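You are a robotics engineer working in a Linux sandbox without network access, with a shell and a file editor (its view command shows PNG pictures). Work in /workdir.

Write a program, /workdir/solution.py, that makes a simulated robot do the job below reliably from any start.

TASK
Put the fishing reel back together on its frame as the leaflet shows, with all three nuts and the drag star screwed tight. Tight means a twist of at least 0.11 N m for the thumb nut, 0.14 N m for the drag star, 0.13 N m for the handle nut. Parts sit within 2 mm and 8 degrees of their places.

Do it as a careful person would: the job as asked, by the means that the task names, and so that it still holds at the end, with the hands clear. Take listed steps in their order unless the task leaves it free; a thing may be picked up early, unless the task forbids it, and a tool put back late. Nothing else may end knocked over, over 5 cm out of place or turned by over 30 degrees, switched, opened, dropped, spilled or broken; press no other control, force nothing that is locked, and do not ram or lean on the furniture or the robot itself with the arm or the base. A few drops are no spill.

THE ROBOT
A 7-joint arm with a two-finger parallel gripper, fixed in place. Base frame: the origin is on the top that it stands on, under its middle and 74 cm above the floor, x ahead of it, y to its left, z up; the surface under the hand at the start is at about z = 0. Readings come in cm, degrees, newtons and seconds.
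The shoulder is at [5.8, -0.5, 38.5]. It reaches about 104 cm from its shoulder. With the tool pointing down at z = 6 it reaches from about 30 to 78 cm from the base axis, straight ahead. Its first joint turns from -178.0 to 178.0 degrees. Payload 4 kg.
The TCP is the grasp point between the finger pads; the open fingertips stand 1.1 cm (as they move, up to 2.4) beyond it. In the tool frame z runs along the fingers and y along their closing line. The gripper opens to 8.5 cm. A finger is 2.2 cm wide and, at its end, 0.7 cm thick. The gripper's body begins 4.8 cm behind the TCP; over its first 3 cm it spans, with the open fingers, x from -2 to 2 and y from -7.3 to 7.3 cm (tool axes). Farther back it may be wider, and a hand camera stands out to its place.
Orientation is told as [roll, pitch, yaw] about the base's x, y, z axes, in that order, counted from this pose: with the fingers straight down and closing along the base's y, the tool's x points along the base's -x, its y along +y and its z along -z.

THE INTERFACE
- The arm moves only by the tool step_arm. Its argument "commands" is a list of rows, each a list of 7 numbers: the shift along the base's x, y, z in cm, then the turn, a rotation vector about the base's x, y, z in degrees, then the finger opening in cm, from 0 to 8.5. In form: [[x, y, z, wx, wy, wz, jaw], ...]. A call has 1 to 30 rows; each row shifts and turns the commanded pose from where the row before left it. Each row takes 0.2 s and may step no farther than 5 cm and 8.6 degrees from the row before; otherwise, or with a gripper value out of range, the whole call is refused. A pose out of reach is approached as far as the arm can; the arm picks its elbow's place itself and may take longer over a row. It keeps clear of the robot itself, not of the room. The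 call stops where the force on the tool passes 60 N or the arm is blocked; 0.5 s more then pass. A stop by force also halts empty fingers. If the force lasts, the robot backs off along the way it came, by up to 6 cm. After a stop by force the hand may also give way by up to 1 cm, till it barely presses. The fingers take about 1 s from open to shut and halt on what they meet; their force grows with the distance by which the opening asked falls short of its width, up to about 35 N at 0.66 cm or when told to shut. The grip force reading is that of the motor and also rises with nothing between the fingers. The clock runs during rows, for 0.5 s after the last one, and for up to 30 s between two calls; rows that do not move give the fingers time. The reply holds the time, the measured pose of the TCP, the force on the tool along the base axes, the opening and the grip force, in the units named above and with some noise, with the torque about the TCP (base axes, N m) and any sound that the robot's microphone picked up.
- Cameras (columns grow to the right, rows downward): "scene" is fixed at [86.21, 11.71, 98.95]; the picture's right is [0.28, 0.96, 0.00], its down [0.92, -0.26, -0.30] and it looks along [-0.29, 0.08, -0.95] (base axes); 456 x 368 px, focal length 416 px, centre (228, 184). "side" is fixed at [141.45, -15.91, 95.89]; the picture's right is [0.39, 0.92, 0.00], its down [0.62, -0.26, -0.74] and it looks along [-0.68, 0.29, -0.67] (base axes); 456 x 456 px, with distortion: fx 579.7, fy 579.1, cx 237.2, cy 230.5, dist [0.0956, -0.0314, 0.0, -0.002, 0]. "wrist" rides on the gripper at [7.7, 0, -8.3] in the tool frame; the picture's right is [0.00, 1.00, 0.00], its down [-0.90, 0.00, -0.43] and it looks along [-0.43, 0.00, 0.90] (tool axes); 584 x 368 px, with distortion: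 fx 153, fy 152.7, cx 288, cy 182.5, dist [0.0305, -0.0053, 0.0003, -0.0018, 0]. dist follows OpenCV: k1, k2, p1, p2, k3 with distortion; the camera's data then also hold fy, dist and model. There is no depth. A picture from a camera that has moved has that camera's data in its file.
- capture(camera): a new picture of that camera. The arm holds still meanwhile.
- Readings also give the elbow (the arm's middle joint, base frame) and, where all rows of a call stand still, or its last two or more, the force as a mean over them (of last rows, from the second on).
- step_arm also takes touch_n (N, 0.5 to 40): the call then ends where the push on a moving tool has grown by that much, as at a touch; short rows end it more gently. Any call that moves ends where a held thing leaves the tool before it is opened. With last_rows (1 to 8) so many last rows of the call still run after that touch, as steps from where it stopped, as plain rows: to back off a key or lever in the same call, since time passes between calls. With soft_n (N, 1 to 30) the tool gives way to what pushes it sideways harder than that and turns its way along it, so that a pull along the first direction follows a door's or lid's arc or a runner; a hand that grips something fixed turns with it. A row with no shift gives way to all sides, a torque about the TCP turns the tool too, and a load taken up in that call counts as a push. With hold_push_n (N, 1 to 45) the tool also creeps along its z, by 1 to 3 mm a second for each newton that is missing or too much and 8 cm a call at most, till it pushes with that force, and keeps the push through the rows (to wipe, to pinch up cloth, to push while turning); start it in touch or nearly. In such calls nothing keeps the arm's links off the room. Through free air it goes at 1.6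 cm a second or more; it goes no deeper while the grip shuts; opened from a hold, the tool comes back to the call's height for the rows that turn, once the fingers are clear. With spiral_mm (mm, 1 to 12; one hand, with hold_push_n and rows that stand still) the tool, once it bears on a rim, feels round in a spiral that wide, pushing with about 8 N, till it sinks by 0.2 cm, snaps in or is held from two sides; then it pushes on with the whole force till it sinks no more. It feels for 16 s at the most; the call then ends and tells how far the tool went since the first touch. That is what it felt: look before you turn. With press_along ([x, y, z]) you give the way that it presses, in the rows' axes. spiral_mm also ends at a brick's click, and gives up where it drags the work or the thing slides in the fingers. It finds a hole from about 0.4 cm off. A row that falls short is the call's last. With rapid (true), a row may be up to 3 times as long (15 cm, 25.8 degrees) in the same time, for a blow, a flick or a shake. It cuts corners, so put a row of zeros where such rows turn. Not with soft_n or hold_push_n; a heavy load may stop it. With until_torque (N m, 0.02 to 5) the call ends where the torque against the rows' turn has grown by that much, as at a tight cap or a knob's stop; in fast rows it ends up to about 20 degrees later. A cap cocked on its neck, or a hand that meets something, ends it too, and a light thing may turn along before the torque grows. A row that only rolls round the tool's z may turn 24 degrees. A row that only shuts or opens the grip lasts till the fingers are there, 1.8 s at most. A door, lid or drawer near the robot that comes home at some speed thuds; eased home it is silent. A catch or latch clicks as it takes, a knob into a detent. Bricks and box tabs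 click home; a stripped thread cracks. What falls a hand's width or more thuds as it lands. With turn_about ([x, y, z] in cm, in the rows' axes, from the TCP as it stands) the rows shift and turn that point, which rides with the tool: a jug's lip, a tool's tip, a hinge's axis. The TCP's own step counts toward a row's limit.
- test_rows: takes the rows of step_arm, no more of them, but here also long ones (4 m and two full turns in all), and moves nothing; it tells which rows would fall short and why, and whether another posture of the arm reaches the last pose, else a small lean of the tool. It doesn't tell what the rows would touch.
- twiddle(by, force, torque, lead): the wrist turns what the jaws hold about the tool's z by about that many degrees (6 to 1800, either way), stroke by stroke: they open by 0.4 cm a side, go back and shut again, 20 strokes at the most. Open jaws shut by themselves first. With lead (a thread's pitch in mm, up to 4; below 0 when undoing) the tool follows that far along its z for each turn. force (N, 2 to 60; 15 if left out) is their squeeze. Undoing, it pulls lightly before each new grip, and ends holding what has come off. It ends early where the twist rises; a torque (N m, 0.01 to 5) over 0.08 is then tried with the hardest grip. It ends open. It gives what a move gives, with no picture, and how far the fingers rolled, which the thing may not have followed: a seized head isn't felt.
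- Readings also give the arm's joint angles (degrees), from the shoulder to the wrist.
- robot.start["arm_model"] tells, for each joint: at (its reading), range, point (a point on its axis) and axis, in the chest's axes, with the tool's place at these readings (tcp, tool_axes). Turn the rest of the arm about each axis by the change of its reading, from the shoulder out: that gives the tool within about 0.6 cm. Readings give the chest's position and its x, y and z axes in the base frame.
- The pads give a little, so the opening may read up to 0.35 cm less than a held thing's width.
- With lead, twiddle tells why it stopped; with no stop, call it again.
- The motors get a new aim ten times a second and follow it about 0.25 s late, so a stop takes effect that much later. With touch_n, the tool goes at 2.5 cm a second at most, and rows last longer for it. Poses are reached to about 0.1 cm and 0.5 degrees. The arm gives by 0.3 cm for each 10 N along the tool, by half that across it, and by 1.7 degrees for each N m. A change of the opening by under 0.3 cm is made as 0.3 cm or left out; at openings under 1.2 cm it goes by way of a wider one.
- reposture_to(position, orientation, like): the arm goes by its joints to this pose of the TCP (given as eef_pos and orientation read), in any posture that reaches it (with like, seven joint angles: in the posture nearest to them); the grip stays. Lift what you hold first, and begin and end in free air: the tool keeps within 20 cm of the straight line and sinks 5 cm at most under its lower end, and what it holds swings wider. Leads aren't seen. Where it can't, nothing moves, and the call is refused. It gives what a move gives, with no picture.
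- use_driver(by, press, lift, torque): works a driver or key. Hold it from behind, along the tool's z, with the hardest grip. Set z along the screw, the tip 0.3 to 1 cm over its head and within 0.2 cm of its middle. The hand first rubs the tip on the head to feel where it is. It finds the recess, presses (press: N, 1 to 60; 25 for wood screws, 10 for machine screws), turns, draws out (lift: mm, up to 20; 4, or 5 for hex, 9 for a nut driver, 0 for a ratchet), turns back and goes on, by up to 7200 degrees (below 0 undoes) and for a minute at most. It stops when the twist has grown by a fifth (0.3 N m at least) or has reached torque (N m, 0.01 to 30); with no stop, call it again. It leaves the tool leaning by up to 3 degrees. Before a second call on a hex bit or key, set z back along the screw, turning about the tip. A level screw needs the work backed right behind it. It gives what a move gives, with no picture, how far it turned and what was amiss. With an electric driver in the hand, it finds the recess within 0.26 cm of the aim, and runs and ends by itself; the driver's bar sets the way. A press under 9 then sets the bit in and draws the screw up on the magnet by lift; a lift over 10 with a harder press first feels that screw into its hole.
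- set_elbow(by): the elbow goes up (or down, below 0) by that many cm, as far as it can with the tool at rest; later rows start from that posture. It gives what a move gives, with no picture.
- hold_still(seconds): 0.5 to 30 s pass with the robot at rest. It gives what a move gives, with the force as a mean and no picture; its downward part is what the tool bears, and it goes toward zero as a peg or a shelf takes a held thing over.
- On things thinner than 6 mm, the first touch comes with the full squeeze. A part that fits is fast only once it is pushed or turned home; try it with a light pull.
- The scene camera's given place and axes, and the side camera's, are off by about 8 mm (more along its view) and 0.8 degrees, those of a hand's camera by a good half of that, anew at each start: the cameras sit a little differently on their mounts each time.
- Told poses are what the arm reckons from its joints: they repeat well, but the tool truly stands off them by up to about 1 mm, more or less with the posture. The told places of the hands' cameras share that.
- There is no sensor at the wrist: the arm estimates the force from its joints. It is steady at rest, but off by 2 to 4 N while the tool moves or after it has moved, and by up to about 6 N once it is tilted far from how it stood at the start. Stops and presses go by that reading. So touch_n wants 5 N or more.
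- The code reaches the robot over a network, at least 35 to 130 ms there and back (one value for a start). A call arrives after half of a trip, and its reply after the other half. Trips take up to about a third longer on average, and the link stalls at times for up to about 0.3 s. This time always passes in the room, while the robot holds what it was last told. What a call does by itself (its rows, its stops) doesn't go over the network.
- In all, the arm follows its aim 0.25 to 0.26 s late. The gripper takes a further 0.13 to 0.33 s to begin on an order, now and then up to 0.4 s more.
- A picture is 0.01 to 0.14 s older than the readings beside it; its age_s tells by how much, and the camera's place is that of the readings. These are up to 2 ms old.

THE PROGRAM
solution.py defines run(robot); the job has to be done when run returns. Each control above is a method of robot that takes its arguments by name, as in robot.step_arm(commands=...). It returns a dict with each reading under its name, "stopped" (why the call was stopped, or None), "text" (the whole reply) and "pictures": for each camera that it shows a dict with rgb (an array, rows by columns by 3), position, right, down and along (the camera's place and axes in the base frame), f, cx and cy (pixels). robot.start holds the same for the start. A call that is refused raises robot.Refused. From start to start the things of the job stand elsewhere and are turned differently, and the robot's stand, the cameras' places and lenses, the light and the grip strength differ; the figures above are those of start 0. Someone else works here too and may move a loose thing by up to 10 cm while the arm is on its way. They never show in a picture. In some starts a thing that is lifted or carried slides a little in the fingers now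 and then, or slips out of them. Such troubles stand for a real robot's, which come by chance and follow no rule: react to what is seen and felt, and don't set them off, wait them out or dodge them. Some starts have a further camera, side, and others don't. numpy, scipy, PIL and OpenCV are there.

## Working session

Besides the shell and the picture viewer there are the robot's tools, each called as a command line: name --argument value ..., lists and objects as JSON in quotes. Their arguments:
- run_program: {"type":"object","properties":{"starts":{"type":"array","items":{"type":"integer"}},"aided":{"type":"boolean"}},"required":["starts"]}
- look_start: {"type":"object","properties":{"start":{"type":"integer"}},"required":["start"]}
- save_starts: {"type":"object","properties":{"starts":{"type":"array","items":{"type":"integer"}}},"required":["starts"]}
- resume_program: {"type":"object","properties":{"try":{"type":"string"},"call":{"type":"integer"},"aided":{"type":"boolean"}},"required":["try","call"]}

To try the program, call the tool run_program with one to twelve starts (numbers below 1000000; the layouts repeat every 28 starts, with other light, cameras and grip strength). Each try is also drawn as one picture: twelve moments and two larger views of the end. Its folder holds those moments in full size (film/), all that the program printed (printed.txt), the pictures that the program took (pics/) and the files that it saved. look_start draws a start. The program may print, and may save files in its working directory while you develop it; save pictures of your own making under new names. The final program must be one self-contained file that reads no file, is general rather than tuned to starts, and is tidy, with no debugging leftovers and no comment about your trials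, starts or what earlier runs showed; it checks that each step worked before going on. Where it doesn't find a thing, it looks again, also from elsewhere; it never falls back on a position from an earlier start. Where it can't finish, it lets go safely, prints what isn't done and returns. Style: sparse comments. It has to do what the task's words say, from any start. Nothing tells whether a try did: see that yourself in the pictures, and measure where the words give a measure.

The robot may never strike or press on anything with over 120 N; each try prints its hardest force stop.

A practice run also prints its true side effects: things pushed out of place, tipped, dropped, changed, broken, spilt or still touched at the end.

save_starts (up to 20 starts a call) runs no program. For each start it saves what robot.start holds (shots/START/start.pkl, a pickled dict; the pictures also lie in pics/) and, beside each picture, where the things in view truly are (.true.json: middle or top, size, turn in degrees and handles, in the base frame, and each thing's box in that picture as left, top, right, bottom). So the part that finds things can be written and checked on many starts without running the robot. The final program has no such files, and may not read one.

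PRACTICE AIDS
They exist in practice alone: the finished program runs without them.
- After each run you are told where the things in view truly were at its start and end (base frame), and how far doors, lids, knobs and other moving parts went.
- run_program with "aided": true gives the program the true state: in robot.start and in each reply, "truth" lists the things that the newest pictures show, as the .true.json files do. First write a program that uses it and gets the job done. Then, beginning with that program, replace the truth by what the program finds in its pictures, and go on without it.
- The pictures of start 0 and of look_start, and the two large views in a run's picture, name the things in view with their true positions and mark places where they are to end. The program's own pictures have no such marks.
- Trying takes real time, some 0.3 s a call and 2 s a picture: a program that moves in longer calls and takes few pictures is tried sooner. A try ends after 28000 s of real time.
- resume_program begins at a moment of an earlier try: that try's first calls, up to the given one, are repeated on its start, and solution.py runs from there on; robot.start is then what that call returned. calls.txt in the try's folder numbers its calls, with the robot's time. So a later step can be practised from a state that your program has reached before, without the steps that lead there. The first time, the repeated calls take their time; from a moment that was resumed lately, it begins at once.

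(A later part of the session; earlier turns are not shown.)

```bash
cd /workdir; python3 -c "
import json,glob,pickle,math
for i in range(0,28):
    s=pickle.load(open(f'shots/{i}/start.pkl','rb'))
    T={}
    for f in glob.glob(f'shots/{i}/pics/*.true.json'):
        for t in json.load(open(f))['things']:
            T[(t['name'],tuple(t['centre']))]=t
    print(i,[round(v) for v in s['eef_pos']],list(s['pictures'])[2:], s['pictures']['scene']['position'].round(), s['pictures']['scene']['f'], s['arm_model']['point'][0], len(T))
    print('   ',' | '.join(f\"{k[0].split()[-1]} {k[1][0]:.0f},{k[1][1]:.0f} r{math.hypot(k[1][0]-6,k[1][1]):.0f}\" for k,t in sorted(T.items()) if not 30<math.hypot(k[1][0]-6,k[1][1])<72 or k[0]=='leaflet'))
"
python3 -c "
import cv2,numpy as np
ims=[cv2.imread(f'shots/{i}/pics/000_scene.png') for i in range(12,28)]
ims=[cv2.resize(i,(456,368)) for i in ims]
cv2.imwrite('pics/m.png',np.vstack([np.hstack(ims[r*4:r*4+4]) for r in range(4)]))
"
```

```text
0 [55, 3, 36] ['side'] [86. 12. 99.] 416.0 [6.0, 0.0, -12.83] 12
    star 79,21 r76 | handle 87,34 r88 | pinion 22,19 r25 | nut 77,41 r82
1 [25, 35, 36] ['side'] [ 62.  23. 111.] 428.9 [6.0, 0.0, -12.83] 14
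    plate 52,60 r76 | star 18,9 r15 | cover 30,3 r24
2 [54, -4, 32] ['side'] [147. -16.  90.] 505.5 [6.0, 0.0, -12.83] 12
    sleeve 65,49 r77 | star 88,29 r87 | handle 78,36 r81
3 [6, 45, 32] ['side'] [-49.  90.  43.] 475.0 [6.0, 0.0, -12.83] 12
    plate 84,20 r81 | washer 78,50 r88 | gear 62,55 r79
4 [45, -29, 33] ['side'] [ 91. -14. 104.] 410.6 [6.0, 0.0, -12.83] 14
    plate 25,-19 r27 | block 31,-8 r27
5 [47, 28, 40] ['side'] [ 56.   7. 116.] 453.6 [6.0, 0.0, -12.83] 13
    star 83,26 r81 | nut 74,32 r75 | leaflet 42,60 r70 | handle 80,43 r86
6 [47, 3, 34] ['side'] [ 63.   5. 114.] 370.6 [6.0, 0.0, -12.83] 13
    washer 77,-13 r72 | leaflet 28,-24 r32 | pinion 80,-10 r75 | nut 20,5 r15
7 [54, 8, 32] ['side'] [ 25.   8. 111.] 471.2 [6.0, 0.0, -12.83] 12
    washer 11,29 r30 | handle 78,17 r74 | cover 78,37 r81
8 [48, 25, 37] ['side'] [ 22.  54. 108.] 399.1 [6.0, 0.0, -12.83] 12
    plate 18,25 r27 | sleeve 85,25 r83 | star 81,52 r91
9 [54, -2, 37] ['side'] [ 84.  -4. 102.] 422.0 [6.0, 0.0, -12.83] 14
    star 70,36 r74 | handle 81,36 r83 | nut 76,39 r80
10 [50, -4, 34] ['side'] [ 83.  -1. 113.] 469.3 [6.0, 0.0, -12.83] 15
    plate 17,-22 r25 | leaflet 35,25 r38 | block 31,-8 r27 | nut 75,33 r76
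11 [16, 43, 31] ['side'] [ 57.   7. 116.] 428.2 [6.0, 0.0, -12.83] 14
    star 93,41 r96 | spool 29,13 r26 | handle 95,22 r91 | pinion 75,34 r77
12 [33, 41, 33] ['side'] [ 51.   7. 117.] 420.0 [6.0, 0.0, -12.83] 15
    leaflet 49,62 r75 | handle 78,38 r82 | nut 87,16 r82
13 [20, 41, 32] ['side'] [ 32.   7. 107.] 478.6 [6.0, 0.0, -12.83] 15
    sleeve 73,39 r77 | leaflet 50,65 r78
14 [48, 25, 37] ['side'] [ 84.  -8. 135.] 505.5 [6.0, 0.0, -12.83] 13
    star 83,17 r79 | nut 79,24 r77 | gear 28,13 r25 | handle 72,44 r79
15 [54, 3, 35] ['side'] [ 69.  12. 113.] 449.5 [6.0, 0.0, -12.83] 12
    sleeve 85,22 r81 | star 71,31 r72 | washer 14,22 r24 | nut 30,15 r28
16 [33, 29, 37] ['side'] [ 85.  15. 100.] 386.6 [6.0, 0.0, -12.83] 14
    nut 68,57 r84 | handle 82,22 r79 | nut 78,40 r82
17 [43, 17, 39] ['side'] [ 38.  66. 117.] 446.8 [6.0, 0.0, -12.83] 13
    plate 78,19 r75 | washer 78,48 r87 | leaflet 42,4 r36 | spool 63,49 r75
18 [45, 13, 36] ['side'] [ 64.   8. 110.] 389.0 [6.0, 0.0, -12.83] 14
    star 84,35 r85 | handle 68,46 r77 | nut 80,24 r78
19 [31, 40, 29] ['side'] [ 38.  -0. 106.] 491.7 [6.0, 0.0, -12.83] 15
    washer 17,18 r21 | leaflet 40,64 r72 | peg 17,18 r21
20 [47, 1, 34] ['side'] [  7.  19. 106.] 416.6 [6.0, 0.0, -12.83] 12
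    sleeve 25,15 r24 | star 28,-0 r22
21 [48, -8, 39] ['side'] [ 66. -15. 110.] 448.4 [6.0, 0.0, -12.83] 12
    plate 18,23 r26 | washer 29,12 r26 | handle 88,4 r82 | cover 75,21 r72 | nut 79,8 r73
22 [57, 3, 31] ['side'] [ 24.   2. 106.] 391.3 [6.0, 0.0, -12.83] 12
    cover 70,35 r73 | nut 78,38 r82
23 [46, -30, 36] ['side'] [ 84.  17. 109.] 387.0 [6.0, 0.0, -12.83] 14
    plate 71,-37 r74 | sleeve 30,2 r24 | washer 77,-30 r77 | leaflet 30,-26 r35 | handle 26,14 r24
24 [5, 49, 34] ['side'] [ 22.  30. 111.] 451.1 [6.0, 0.0, -12.83] 12
    plate 17,23 r25 | sleeve 31,14 r28 | star 17,-5 r12 | handle 31,-6 r26 | nut 14,9 r12 | nut 36,0 r30
25 [31, 39, 38] ['side'] [ 57. -23. 111.] 476.0 [6.0, 0.0, -12.83] 14
    plate 17,27 r29 | star 90,1 r84 | washer 18,-9 r14 | leaflet 47,42 r59 | nut 84,4 r78
26 [47, 27, 37] ['side'] [ 68. -11. 103.] 413.7 [6.0, 0.0, -12.83] 13
    washer 69,34 r72 | handle 15,6 r11 | peg 69,34 r72
27 [47, 1, 38] ['side'] [ 26.  27. 114.] 422.0 [6.0, 0.0, -12.83] 12
    plate 92,34 r92 | sleeve 76,18 r72 | washer 76,46 r84 | spool 74,27 r73 | pinion 70,34 r72 | nut 35,3 r29
```

View /workdir/pics/m.png

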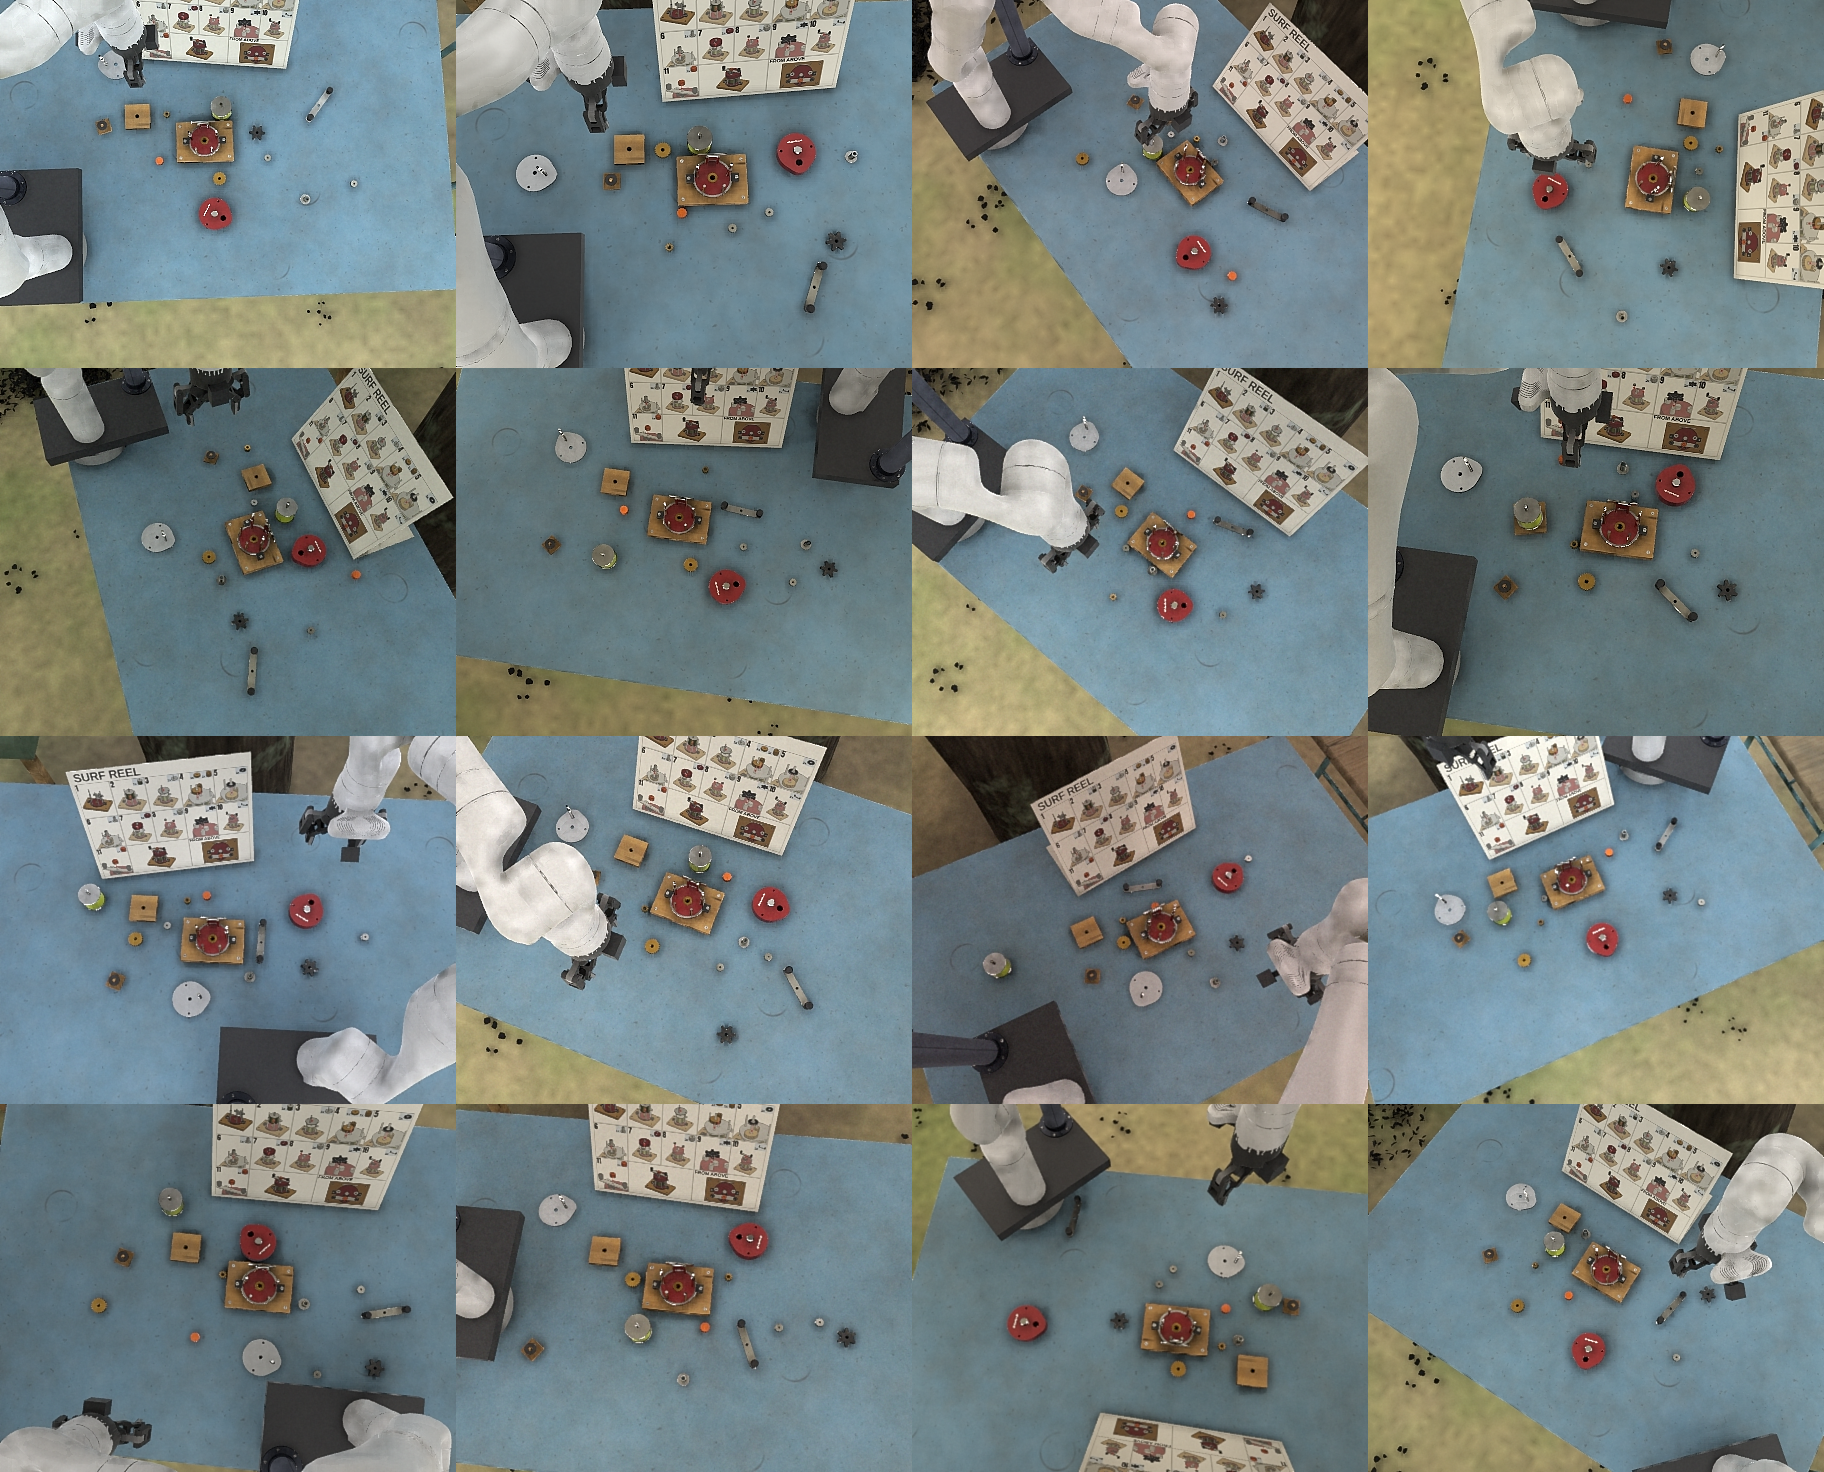

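```bash
mkdir -p /workdir/dev && cd /workdir && grep -h -o '{"name": "\(leaflet\|line spool\|spool block\)[^}]*}' shots/25/pics/*scene.true.json shots/19/pics/*scene.true.json
cat > dev/xlib.py <<'EOF'
import numpy as np, cv2, pickle, os, sys, time
from scipy.spatial.transform import Rotation as Rot
R0=np.diag([-1.,1,-1])
def rot_of(o): return Rot.from_euler('xyz',o,degrees=True).as_matrix()@R0
def ori_of(R): return Rot.from_matrix(R@R0).as_euler('xyz',degrees=True)
def Rz(a): return Rot.from_euler('z',a,degrees=True).as_matrix()
def Ry(a): return Rot.from_euler('y',a,degrees=True).as_matrix()
def Rx(a): return Rot.from_euler('x',a,degrees=True).as_matrix()
CAM=np.array([7.7,0,-8.3])
class A:
    def __init__(s,robot):
        s.r=robot; s.last=robot.start; s.jaw=8.5; s.shots=[]
        s.p=np.array(s.last['eef_pos'],float); s.R=rot_of(s.last['orientation'])
    def sync(s):
        s.p=np.array(s.last['eef_pos'],float); s.R=rot_of(s.last['orientation'])
    def rows(s,p,R,jaw,step=4.5,turn=8):
        d=np.array(p,float)-s.p; w=Rot.from_matrix(R@s.R.T).as_rotvec(degrees=True)
        n=max(1,int(np.ceil(max(np.linalg.norm(d)/step,np.linalg.norm(w)/turn))))
        return [[*map(float,d/n),*map(float,w/n),float(jaw)] for _ in range(n)]
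    def go(s,p=None,R=None,jaw=None,step=4.5,turn=8,show=False,**k):
        p=s.p if p is None else np.array(p,float); R=s.R if R is None else R
        s.jaw=s.jaw if jaw is None else jaw
        rows=s.rows(p,R,s.jaw,step,turn)
        for i in range(0,len(rows),30):
            s.last=s.r.step_arm(commands=rows[i:i+30],**k)
            if s.last['stopped']: break
        if show or s.last['stopped']: print('GO',p,ori_of(R).round(1),k,'\n',s.last['text'])
        if s.last['stopped']: s.sync()
        else: s.p,s.R=p,R
        return s.last
    def shot(s,name,cam='wrist'):
        r=s.r.capture(camera=cam)
        s.shots.append((name,{k:v for k,v in r.items()}))
        return r
    def save(s,name):
        pickle.dump(s.shots,open(name,'wb'))
EOF
cat dev/xlib.py > solution.py; cat >> solution.py <<'EOF'
def run(robot):
    print(os.getcwd(), os.listdir('.'), os.path.exists('/workdir/dev/xlib.py'), sys.version)
    a=A(robot)
    print([k for k in dir(robot) if not k.startswith('_')])
    print(robot.start.get('truth'))
    c=np.array([47.,42.,13.3])
    for t in robot.start['truth']:
        if t['name']=='leaflet': c=np.array(t['centre']); yaw=t['yaw']
    Z=Rz(yaw)
    lean=np.radians(28)
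    up=Z@np.array([0,np.sin(lean),np.cos(lean)]); n=Z@np.array([0,-np.cos(lean),np.sin(lean)]); ex=Z@np.array([1.,0,0])
    mid=c+Z@np.array([0,-2.6,0])
    R=Rz(yaw+90)@Ry(-36)@R0
    r=a.go([40,20,40],show=True); print(r.keys(), r['pictures'].keys())
    a.go([40,20,40],R,show=True)
    r=robot.test_rows(commands=[[50,0,0,0,0,0,8.5],[10,0,0,0,0,0,8.5]]); print(r)
    a.go(mid+n*26+up*4-R@CAM,R,show=True); r=a.shot('all'); print(r['text'], r.keys())
    for v in (8,1,-5):
        for u in ((-15,-5,5,15) if v!=1 else (15,5,-5,-15)):
            a.go(mid+n*15.5+up*v+ex*u-R@CAM,R); a.shot(f'l{u}_{v}')
    a.go(mid+n*26+up*10-R@CAM,R)
    a.save('shots.pkl')
EOF
```

```text
{"name": "line spool", "centre": [42.1, -1.9, 4.1], "size": [5.8, 5.8, 8.1], "yaw": 87.0, "tilt": 0, "foot_top_z": [0.0, 8.1], "box": [168, 210, 196, 239]}
{"name": "leaflet", "centre": [47.4, 42.0, 13.3], "size": [42.0, 19.3, 26.5], "yaw": -3.0, "tilt": 0, "foot_top_z": [0.0, 26.5], "box": [132, 0, 324, 108]}
{"name": "spool block", "centre": [31.0, 17.0, 0.7], "size": [7.0, 7.0, 1.4], "yaw": 0.0, "tilt": 0, "foot_top_z": [0.0, 1.4], "box": [132, 132, 165, 163]}
{"name": "line spool", "centre": [20.0, 34.0, 4.6], "size": [5.8, 5.8, 8.1], "yaw": 12.0, "tilt": 0, "foot_top_z": [0.5, 8.6], "box": [145, 129, 175, 162]}
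{"name": "spool block", "centre": [20.0, 34.0, 0.7], "size": [7.0, 7.0, 1.4], "yaw": 12.0, "tilt": 0, "foot_top_z": [0.0, 1.4], "box": [146, 134, 179, 167]}
{"name": "leaflet", "centre": [40.0, 63.9, 13.3], "size": [42.0, 19.3, 26.5], "yaw": 0.0, "tilt": 0, "foot_top_z": [0.0, 26.5], "box": [173, 0, 380, 92]}
```

run_program --starts '[25]' --aided true

```text
start 25: the program ran to its end; ended at 27 s after 30 calls; force stops 0; side effects: none; picture: runs/004_start25/film.png
truly, at the start (base frame, cm): line spool middle [42.1, -1.9, 4.1], turned 87.0 degrees; bridge plate middle [17.2, 27.2, 3.7], turned 111.0 degrees; pinion middle [61.7, 13.1, 0.7], turned -63.0 degrees; main gear middle [38.8, 10.4, 0.5], turned 25.0 degrees; drag washer middle [17.6, -8.7, 1.7], turned -35.0 degrees; drag sleeve middle [53.4, -12.0, 1.4], turned 40.0 degrees; side cover middle [65.7, 22.8, 1.9], turned -101.0 degrees; paddle handle middle [67.2, -2.7, 1.6], turned 112.0 degrees; thumb nut middle [74.2, 1.9, 0.8], turned 174.0 degrees; thumb nut middle [83.6, 4.1, 0.8], turned 70.0 degrees; drag star middle [90.0, 1.3, 0.5], turned 150.0 degrees; handle nut middle [57.2, 0.3, 0.9], turned -161.0 degrees; leaflet middle [47.4, 42.0, 13.3], turned -3.0 degrees; spool block middle [31.0, 17.0, 0.7], turned 0.0 degrees
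truly, at the end (base frame, cm): line spool middle [42.1, -1.9, 4.1], turned 87.0 degrees; bridge plate middle [17.2, 27.2, 3.7], turned 111.0 degrees; pinion middle [61.7, 13.1, 0.7], turned -63.0 degrees; main gear middle [38.8, 10.4, 0.5], turned 25.0 degrees; drag washer middle [17.6, -8.7, 1.7], turned -35.0 degrees; drag sleeve middle [53.4, -12.0, 1.4], turned 40.0 degrees; side cover middle [65.7, 22.8, 1.9], turned -101.0 degrees; paddle handle middle [67.2, -2.7, 1.6], turned 112.0 degrees; thumb nut middle [74.2, 1.9, 0.8], turned 174.0 degrees; thumb nut middle [83.6, 4.1, 0.8], turned 70.0 degrees; drag star middle [90.0, 1.3, 0.5], turned 150.0 degrees; handle nut middle [57.2, 0.3, 0.9], turned -161.0 degrees; leaflet middle [47.4, 42.0, 13.3], turned -3.0 degrees; spool block middle [31.0, 17.0, 0.7], turned 0.0 degrees
: [{'name': 'line spool', 'centre': [42.1, -1.9, 4.1], 'size': [5.8, 5.8, 8.1], 'yaw': 87.0, 'tilt': 0, 'foot_top_z': [0.0, 8.1]}, {'name': 'bridge plate', 'centre': [17.2, 27.2, 3.7], 'size': [8.8, 9.6, 7.3], 'yaw': 111.0, 'tilt': 0, 'foot_top_z': [0.0, 7.3]}, {'name': 'pinion', 'centre': [61.7, 13.1, 0.7], 'size': [1.6, 1.5, 1.4], 'yaw': -63.0, 'tilt': 0, 'foot_top_z': [0.0, 1.4]}, {'name': 'main gear', 'centre': [38.8, 10.4, 0.5], 'size': [3.6, 3.4, 1.0], 'yaw': 25.0, 'tilt': 0, 'foot_top_z': [0.0, 1.0]}, {'name': 'drag washer', 'centre': [17.6, -8.7, 1.7], 'size': [2.8, 2.7, 0.3], 'yaw': -35.0, 'tilt': 0, 'foot_top_z': [1.5, 1.8]}, {'name': 'drag sleeve', 'centre': [53.4, -12.0, 1.4], 'size': [2.8, 2.7, 2.8], 'yaw': 40.0, 'tilt': 0, 'foot_top_z': [0.0, 2.8]}, {'name': 'side cover', 'centre': [65.7, 22.8, 1.9], 'size': [8.8, 9.6, 3.7], 'yaw': -101.0, 'tilt': 0, 'foot_top_z': [0.0, 3.7]}, {'name': 'paddle handle', 'centre': [67.2, -2.7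, 1.6], 'size': [11.5, 1.9, 3.1], 'yaw': 112.0, 'tilt': 0, 'foot_top_z': [0.0, 3.1]}, {'name': 'thumb nut', 'centre': [74.2, 1.9, 0.8], 'size': [1.8, 1.7, 1.5], 'yaw': 174.0, 'tilt': 0, 'foot_top_z': [0.0, 1.5]}, {'name': 'thumb nut', 'centre': [83.6, 4.1, 0.8], 'size': [1.8, 1.7, 1.5], 'yaw': 70.0, 'tilt': 0, 'foot_top_z': [0.0, 1.5]}, {'name': 'drag star', 'centre': [90.0, 1.3, 0.5], 'size': [4.6, 4.2, 0.9], 'yaw': 150.0, 'tilt': 0, 'foot_top_z': [0.0, 0.9]}, {'name': 'handle nut', 'centre': [57.2, 0.3, 0.9], 'size': [2.1, 2.0, 1.8], 'yaw': -161.0, 'tilt': 0, 'foot_top_z': [0.0, 1.8]}, {'name': 'leaflet', 'centre': [47.4, 42.0, 13.3], 'size': [42.0, 19.3, 26.5], 'yaw': -3.0, 'tilt': 0, 'foot_top_z': [0.0, 26.5]}, {'name': 'spool block', 'centre': [31.0, 17.0, 0.7], 'size': [7.0, 7.0, 1.4], 'yaw': 0.0, 'tilt': 0, 'foot_top_z': [0.0, 1.4]}], 'pictures': {}}
GO [46.74210025 29.446525   26.84915639] [  0. -36.  87.] {} 
 t: 7.5
eef_pos: [45.53, 27.94, 29.01]
orientation: [0.2, -36.1, 86.9]
force: [-0.5, -0.8, 0.5]
wrist_torque: [0.17, 0.04, 0.2]
gripper_width: 8.53
grip_force: 0.1
joint angles: [-7.2, 105.9, -145.5, 109.7, 93.6, 111.1, 175.5]
elbow: [45.99, -6.78, 27.3]
out of reach, approached as far as the arm can: row 4 (row 4: joint 7 at its end (1 is at the shoulder); short by 2.9 cm and 0.0 degrees)
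joints allow a turn about the tool's z of: [350.0, 0.0]
chest position: [-0.01, -0.0, 38.47]
chest axes: [[1.0, 0.0, 0.0], [0.0, 1.0, 0.0], [0.0, 0.0, 1.0]]
taken dict_keys(['stopped', 'text', 'taken', 'truth', 'pictures'])
```

```bash
cd /workdir; ls -la runs/004_start25 runs/004_start25/*/; cat runs/004_start25/printed.txt | cut -c1-400; cat runs/004_start25/calls.txt | cut -c1-200 | head
```

```text
runs/004_start25:
total 9448
drwxr-xr-x 4 agent agent    4096 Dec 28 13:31 .
drwxr-xr-x 4 agent agent    4096 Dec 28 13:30 ..
-rw-r--r-- 1 agent agent     542 Jan  1  1970 calls.txt
drwxr-xr-x 2 agent agent    4096 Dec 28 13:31 film
-rw-r--r-- 1 agent agent 1223250 Jan  1  1970 film.png
drwxr-xr-x 2 agent agent    4096 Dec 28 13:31 pics
-rw-r--r-- 1 agent agent    5969 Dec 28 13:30 printed.txt
-rw-r--r-- 1 agent agent 8414495 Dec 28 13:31 shots.pkl
-rw-r--r-- 1 agent agent    2873 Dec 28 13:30 solution.py

runs/004_start25/film/:
total 2400
drwxr-xr-x 2 agent agent   4096 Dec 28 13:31 .
drwxr-xr-x 4 agent agent   4096 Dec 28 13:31 ..
-rw-r--r-- 1 agent agent 240070 Jan  1  1970 00_0s.png
-rw-r--r-- 1 agent agent 199697 Jan  1  1970 01_6s.png
-rw-r--r-- 1 agent agent 199697 Jan  1  1970 02_6s.png
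-rw-r--r-- 1 agent agent 188865 Jan  1  1970 03_11s.png
-rw-r--r-- 1 agent agent 188865 Jan  1  1970 04_11s.png
-rw-r--r-- 1 agent agent 194587 Jan  1  1970 05_17s.png
-rw-r--r-- 1 agent agent 194587 Jan  1  1970 06_17s.png
-rw-r--r-- 1 agent agent 196135 Jan  1  1970 07_22s.png
-rw-r--r-- 1 agent agent 196135 Jan  1  1970 08_22s.png
-rw-r--r-- 1 agent agent 195370 Jan  1  1970 09_27s.png
-rw-r--r-- 1 agent agent 195370 Jan  1  1970 10_27s.png
-rw-r--r-- 1 agent agent 241422 Jan  1  1970 11_27s.png

runs/004_start25/pics/:
total 5644
drwxr-xr-x 2 agent agent   4096 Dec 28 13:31 .
drwxr-xr-x 4 agent agent   4096 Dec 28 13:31 ..
-rw-r--r-- 1 agent agent    196 Jan  1  1970 000_scene.json
-rw-r--r-- 1 agent agent 262841 Jan  1  1970 000_scene.png
-rw-r--r-- 1 agent agent    271 Jan  1  1970 000_side.json
-rw-r--r-- 1 agent agent 324130 Jan  1  1970 000_side.png
-rw-r--r-- 1 agent agent    273 Jan  1  1970 000_wrist.json
-rw-r--r-- 1 agent agent 351824 Jan  1  1970 000_wrist.png
-rw-r--r-- 1 agent agent    273 Jan  1  1970 006_wrist.json
-rw-r--r-- 1 agent agent 369129 Jan  1  1970 006_wrist.png
-rw-r--r-- 1 agent agent    273 Jan  1  1970 008_wrist.json
-rw-r--r-- 1 agent agent 364353 Jan  1  1970 008_wrist.png
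-rw-r--r-- 1 agent agent    272 Jan  1  1970 011_wrist.json
-rw-r--r-- 1 agent agent 365676 Jan  1  1970 011_wrist.png
-rw-r--r-- 1 agent agent    274 Jan  1  1970 013_wrist.json
-rw-r--r-- 1 agent agent 369545 Jan  1  1970 013_wrist.png
-rw-r--r-- 1 agent agent    274 Jan  1  1970 015_wrist.json
-rw-r--r-- 1 agent agent 369506 Jan  1  1970 015_wrist.png
-rw-r--r-- 1 agent agent    271 Jan  1  1970 017_wrist.json
-rw-r--r-- 1 agent agent 369055 Jan  1  1970 017_wrist.png
-rw-r--r-- 1 agent agent    272 Jan  1  1970 019_wrist.json
-rw-r--r-- 1 agent agent 368115 Jan  1  1970 019_wrist.png
-rw-r--r-- 1 agent agent    273 Jan  1  1970 022_wrist.json
-rw-r--r-- 1 agent agent 362082 Jan  1  1970 022_wrist.png
-rw-r--r-- 1 agent agent    273 Jan  1  1970 024_wrist.json
-rw-r--r-- 1 agent agent 367996 Jan  1  1970 024_wrist.png
-rw-r--r-- 1 agent agent    274 Jan  1  1970 026_wrist.json
-rw-r--r-- 1 agent agent 352661 Jan  1  1970 026_wrist.png
-rw-r--r-- 1 agent agent    274 Jan  1  1970 029_wrist.json
-rw-r--r-- 1 agent agent 354619 Jan  1  1970 029_wrist.png
-rw-r--r-- 1 agent agent    273 Jan  1  1970 031_wrist.json
-rw-r--r-- 1 agent agent 354516 Jan  1  1970 031_wrist.png
-rw-r--r-- 1 agent agent    274 Jan  1  1970 033_wrist.json
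-rw-r--r-- 1 agent agent 363415 Jan  1  1970 033_wrist.png
/workdir/runs/004_start25 ['.link', 'solution.py', 'printed.txt', 'pics'] True 3.13.15 (main, Aug  5 2026, 12:25:43) [GCC 15.3.0]
['Refused', 'start']
[{'name': 'line spool', 'centre': [42.1, -1.9, 4.1], 'size': [5.8, 5.8, 8.1], 'yaw': 87.0, 'tilt': 0, 'foot_top_z': [0.0, 8.1]}, {'name': 'bridge plate', 'centre': [17.2, 27.2, 3.7], 'size': [8.8, 9.6, 7.3], 'yaw': 111.0, 'tilt': 0, 'foot_top_z': [0.0, 7.3]}, {'name': 'pinion', 'centre': [61.7, 13.1, 0.7], 'size': [1.6, 1.5, 1.4], 'yaw': -63.0, 'tilt': 0, 'foot_top_z': [0.0, 1.4]}, {'name': 'main 
GO [40. 20. 40.] [0. 0. 0.] {} 
 t: 1.6
eef_pos: [39.97, 19.92, 40.03]
orientation: [0.2, 0.1, 0.0]
force: [-2.3, 1.8, -1.3]
wrist_torque: [-0.25, -0.33, 0.03]
gripper_width: 8.53
grip_force: 0.2
joint angles: [29.1, 12.6, -1.2, 93.3, 0.0, 74.1, 149.8]
elbow: [14.3, 4.02, 79.61]
joints allow a turn about the tool's z of: [360.0, -30.0]
chest position: [-0.01, -0.0, 38.47]
chest axes: [[1.0, 0.0, 0.0], [0.0, 1.0, 0.0], [0.0, 0.0, 1.0]]
dict_keys(['stopped', 'text', 't', 'eef_pos', 'orientation', 'force', 'wrist_torque', 'gripper_width', 'grip_force', 'joint angles', 'elbow', "joints allow a turn about the tool's z of", 'chest position', 'chest axes', 'truth', 'pictures']) dict_keys([])
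GO [40. 20. 40.] [  0. -36.  87.] {} 
 t: 5.6
eef_pos: [40.02, 19.98, 39.98]
orientation: [0.1, -36.3, 86.9]
force: [0.0, -0.4, 0.8]
wrist_torque: [0.23, 0.27, 0.07]
gripper_width: 8.53
grip_force: 0.0
joint angles: [-31.3, 81.1, -135.4, 110.3, 64.1, 91.1, 175.4]
elbow: [40.6, -23.0, 45.41]
joints allow a turn about the tool's z of: [360.0, -10.0]
chest position: [-0.01, -0.0, 38.47]
chest axes: [[1.0, 0.0, 0.0], [0.0, 1.0, 0.0], [0.0, 0.0, 1.0]]
{'stopped': None, 'text': 'would fall short: row 1, 2 (row 1: joint 6, 7 at its end (1 is at the shoulder); short by 44.0 cm and 0.0 degrees; no clear posture reaches the last pose from here)', 'would fall short': 'row 1, 2 (row 1: joint 6, 7 at its end (1 is at the shoulder); short by 44.0 cm and 0.0 degrees; no clear posture reaches the last pose from here)', 'truth': [{'name': 'line spool', 'ce
GO [46.74210025 29.446525   26.84915639] [  0. -36.  87.] {} 
 t: 7.5
eef_pos: [45.53, 27.94, 29.01]
orientation: [0.2, -36.1, 86.9]
force: [-0.5, -0.8, 0.5]
wrist_torque: [0.17, 0.04, 0.2]
gripper_width: 8.53
grip_force: 0.1
joint angles: [-7.2, 105.9, -145.5, 109.7, 93.6, 111.1, 175.5]
elbow: [45.99, -6.78, 27.3]
out of reach, approached as far as the arm can: row 4 (row 4: joint 7 at its end (1 is at the shoulder); short by 2.9 cm and 0.0 degrees)
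joints allow a turn about the tool's z of: [350.0, 0.0]
chest position: [-0.01, -0.0, 38.47]
chest axes: [[1.0, 0.0, 0.0], [0.0, 1.0, 0.0], [0.0, 0.0, 1.0]]
taken dict_keys(['stopped', 'text', 'taken', 'truth', 'pictures'])
1 1.6 s step_arm
2 5.6 s step_arm
3 5.8 s test_rows
4 7.5 s step_arm
5 7.7 s capture
6 9.4 s step_arm
7 9.5 s capture
8 10.8 s step_arm
9 10.8 s capture
10 12.3 s step_arm
```

View /workdir/runs/004_start25/film.png

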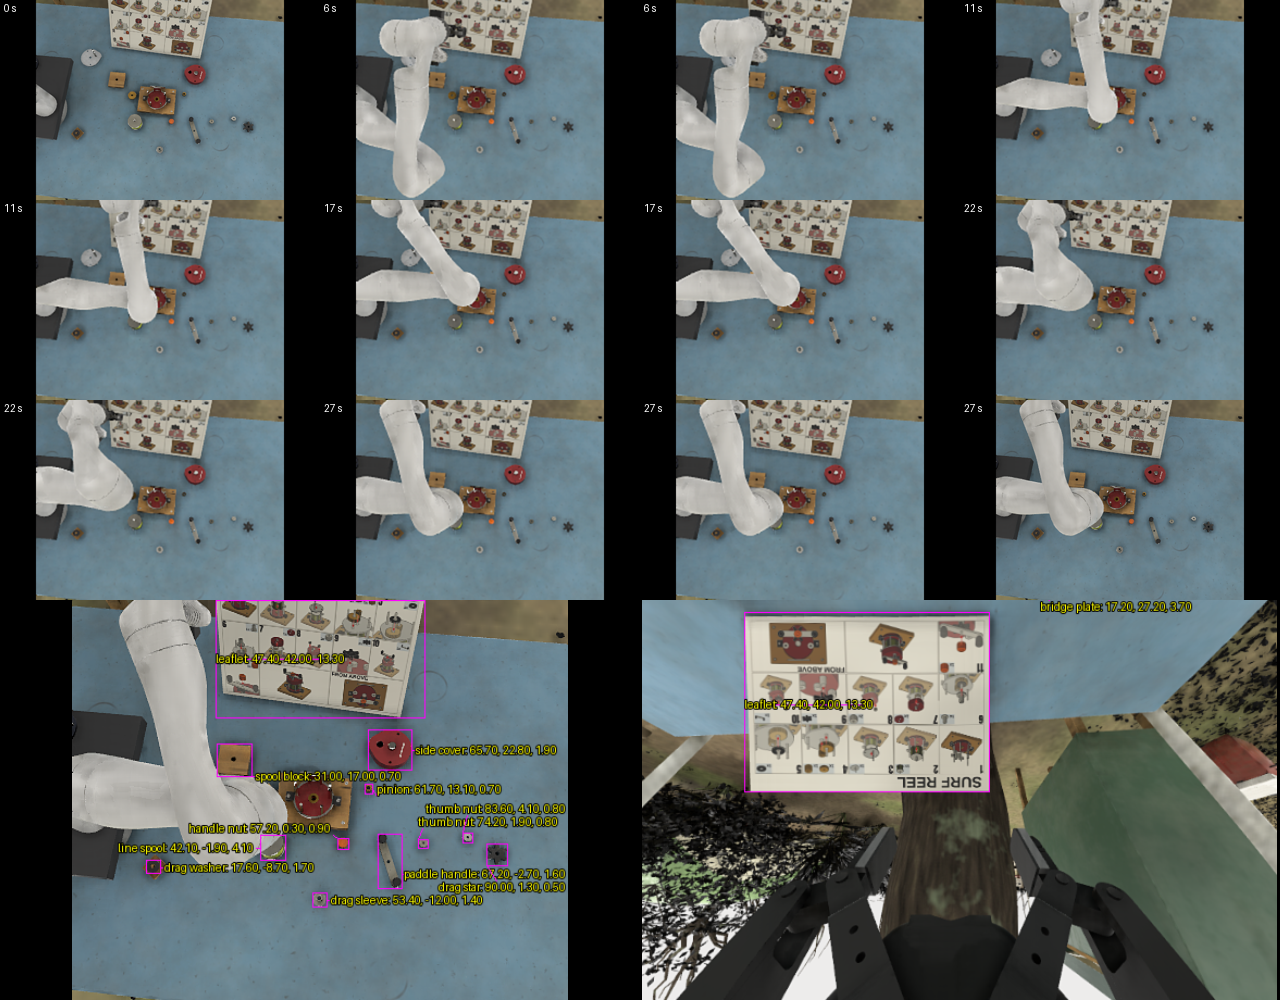

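```bash
cd /workdir; cat > dev/leaf.py <<'EOF'
import pickle,sys,numpy as np,cv2
sys.path.insert(0,'dev'); from xlib import *
S=pickle.load(open('runs/004_start25/shots.pkl','rb'))
c=np.array([47.4,42,13.3]); Z=Rz(-3); lean=np.radians(28)
up=Z@np.array([0,np.sin(lean),np.cos(lean)]); n=Z@np.array([0,-np.cos(lean),np.sin(lean)]); ex=Z@np.array([1.,0,0])
mid=c+Z@np.array([0,-2.6,0])
k=42
u,v=np.meshgrid(np.arange(-22*k,22*k)/k,-np.arange(-16*k,16*k)/k)
P=mid+u[...,None]*ex+v[...,None]*up
for i,(name,r) in enumerate(S):
    p=r['pictures']['wrist']; Rc=np.array([p['right'],p['down'],p['along']])
    print(name,((p['position']-mid)@np.array([ex,up,n]).T).round(1))
    q=(P-p['position'])@Rc.T; x=q[...,0]/q[...,2]; y=q[...,1]/q[...,2]; r2=x*x+y*y; d=p['dist']
    g=1+d[0]*r2+d[1]*r2*r2
    im=cv2.remap(p['rgb'][...,::-1].copy(),(x*g*p['f']+p['cx']).astype('f4'),(y*g*p['fy']+p['cy']).astype('f4'),cv2.INTER_LANCZOS4)
    cv2.imwrite(f'pics/leaf{i}.png',im)
EOF
python3 dev/leaf.py
```

```text
all [-1.1  5.1 28.4]
l-15_8 [-16.    9.1  18. ]
l-5_8 [-6.   9.1 18. ]
l5_8 [ 0.5  9.  18. ]
l15_8 [ 0.6  9.  18. ]
l15_1 [ 0.5  7.3 18. ]
l5_1 [-9.5  7.4 18. ]
l-5_1 [-19.6   7.3  18.1]
l-15_1 [-29.5   7.3  18.1]
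l-15_-5 [-29.4   2.3  18. ]
l-5_-5 [-19.4   2.2  18. ]
l5_-5 [-9.4  2.2 18. ]
l15_-5 [-0.2  2.2 17.9]
```

View /workdir/pics/leaf2.png

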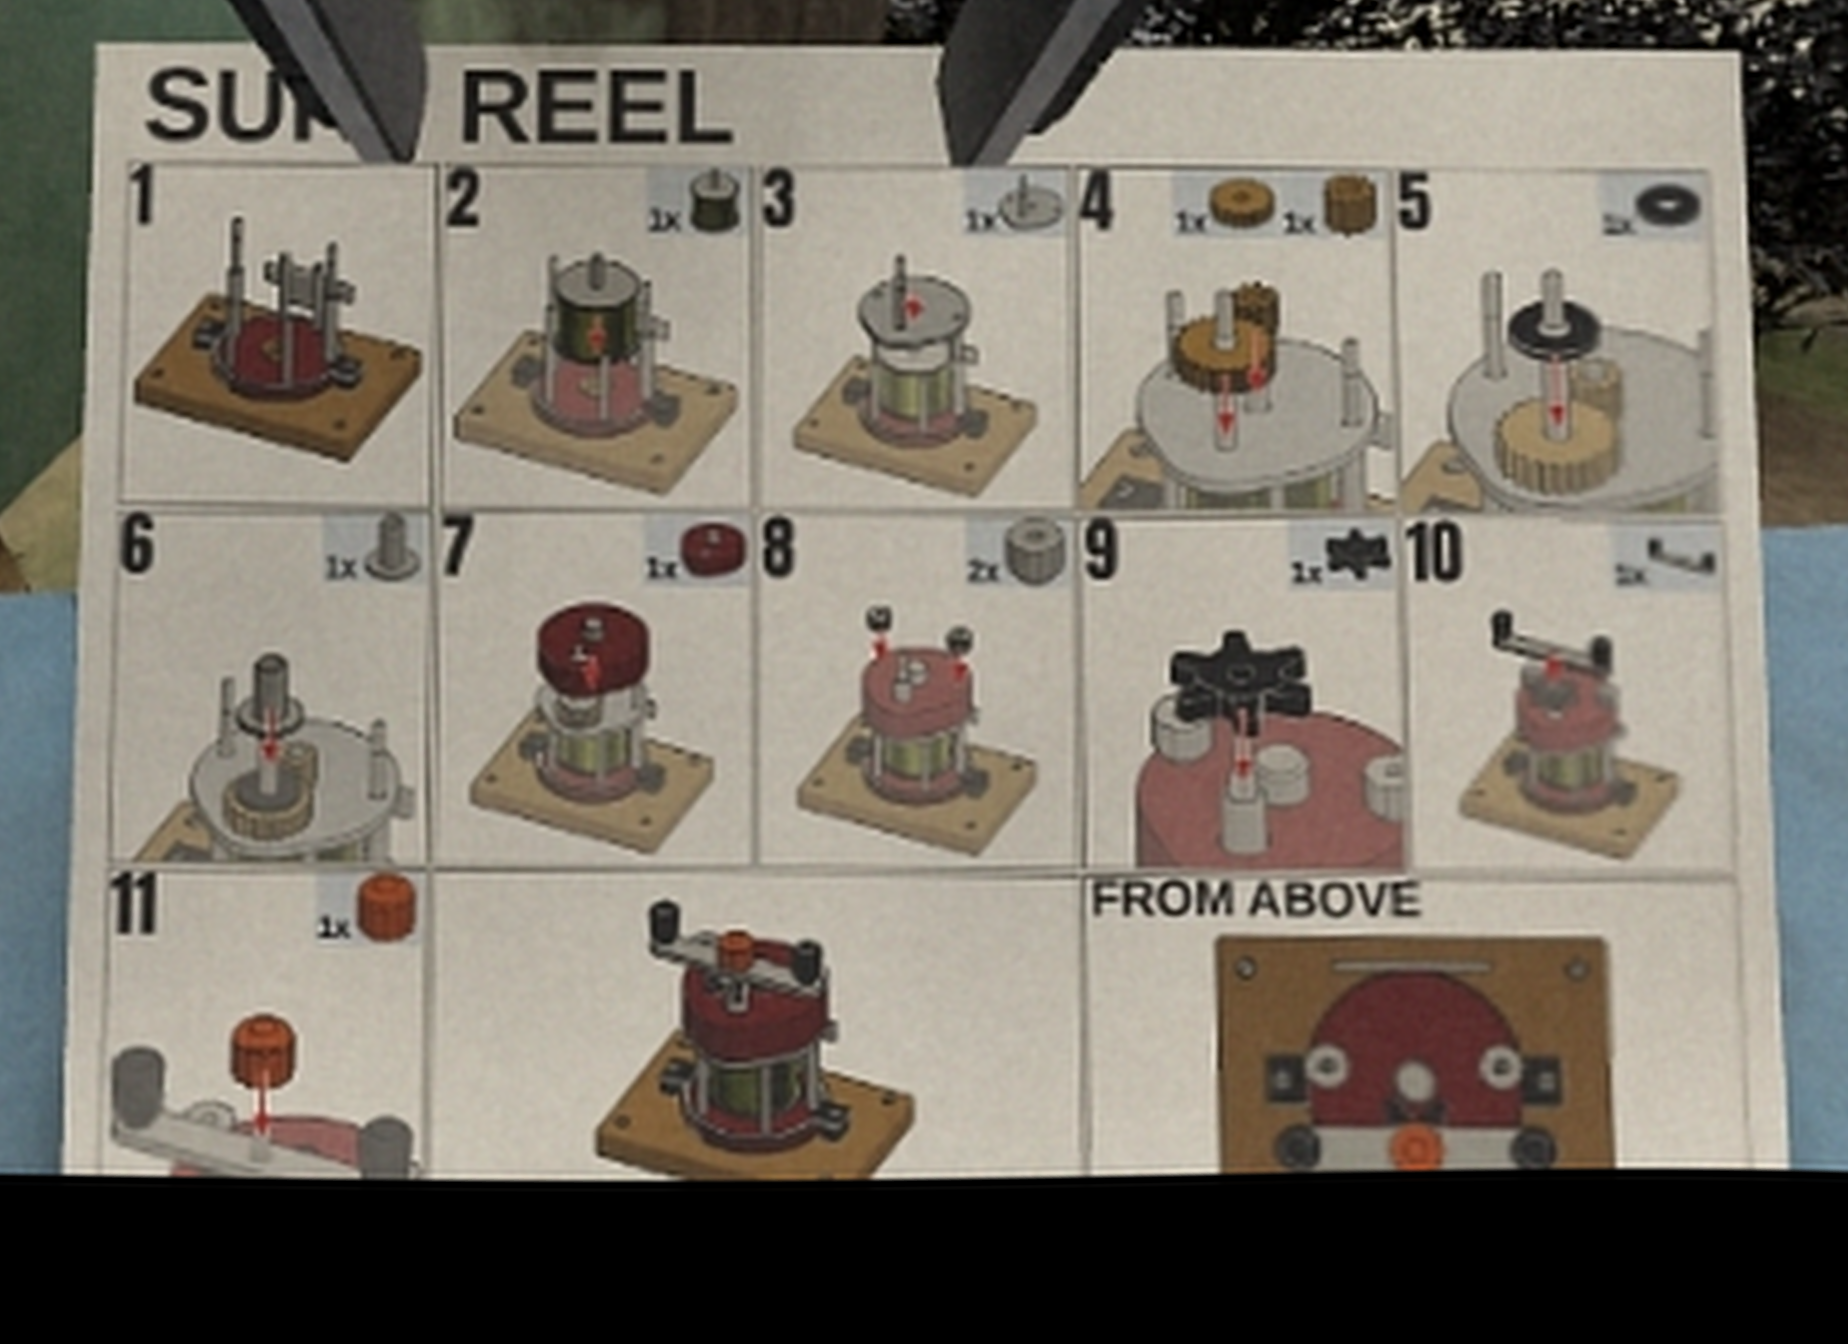

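```bash
cd /workdir; python3 -c "
import cv2,numpy as np
a=cv2.imread('pics/leaf12.png')[850:1344]
b=cv2.imread('pics/leaf11.png')[850:1344]
cv2.imwrite('pics/m.png',np.hstack([b[:,:1060],a[:,1060:]]))"
```

```text
(no output)
```

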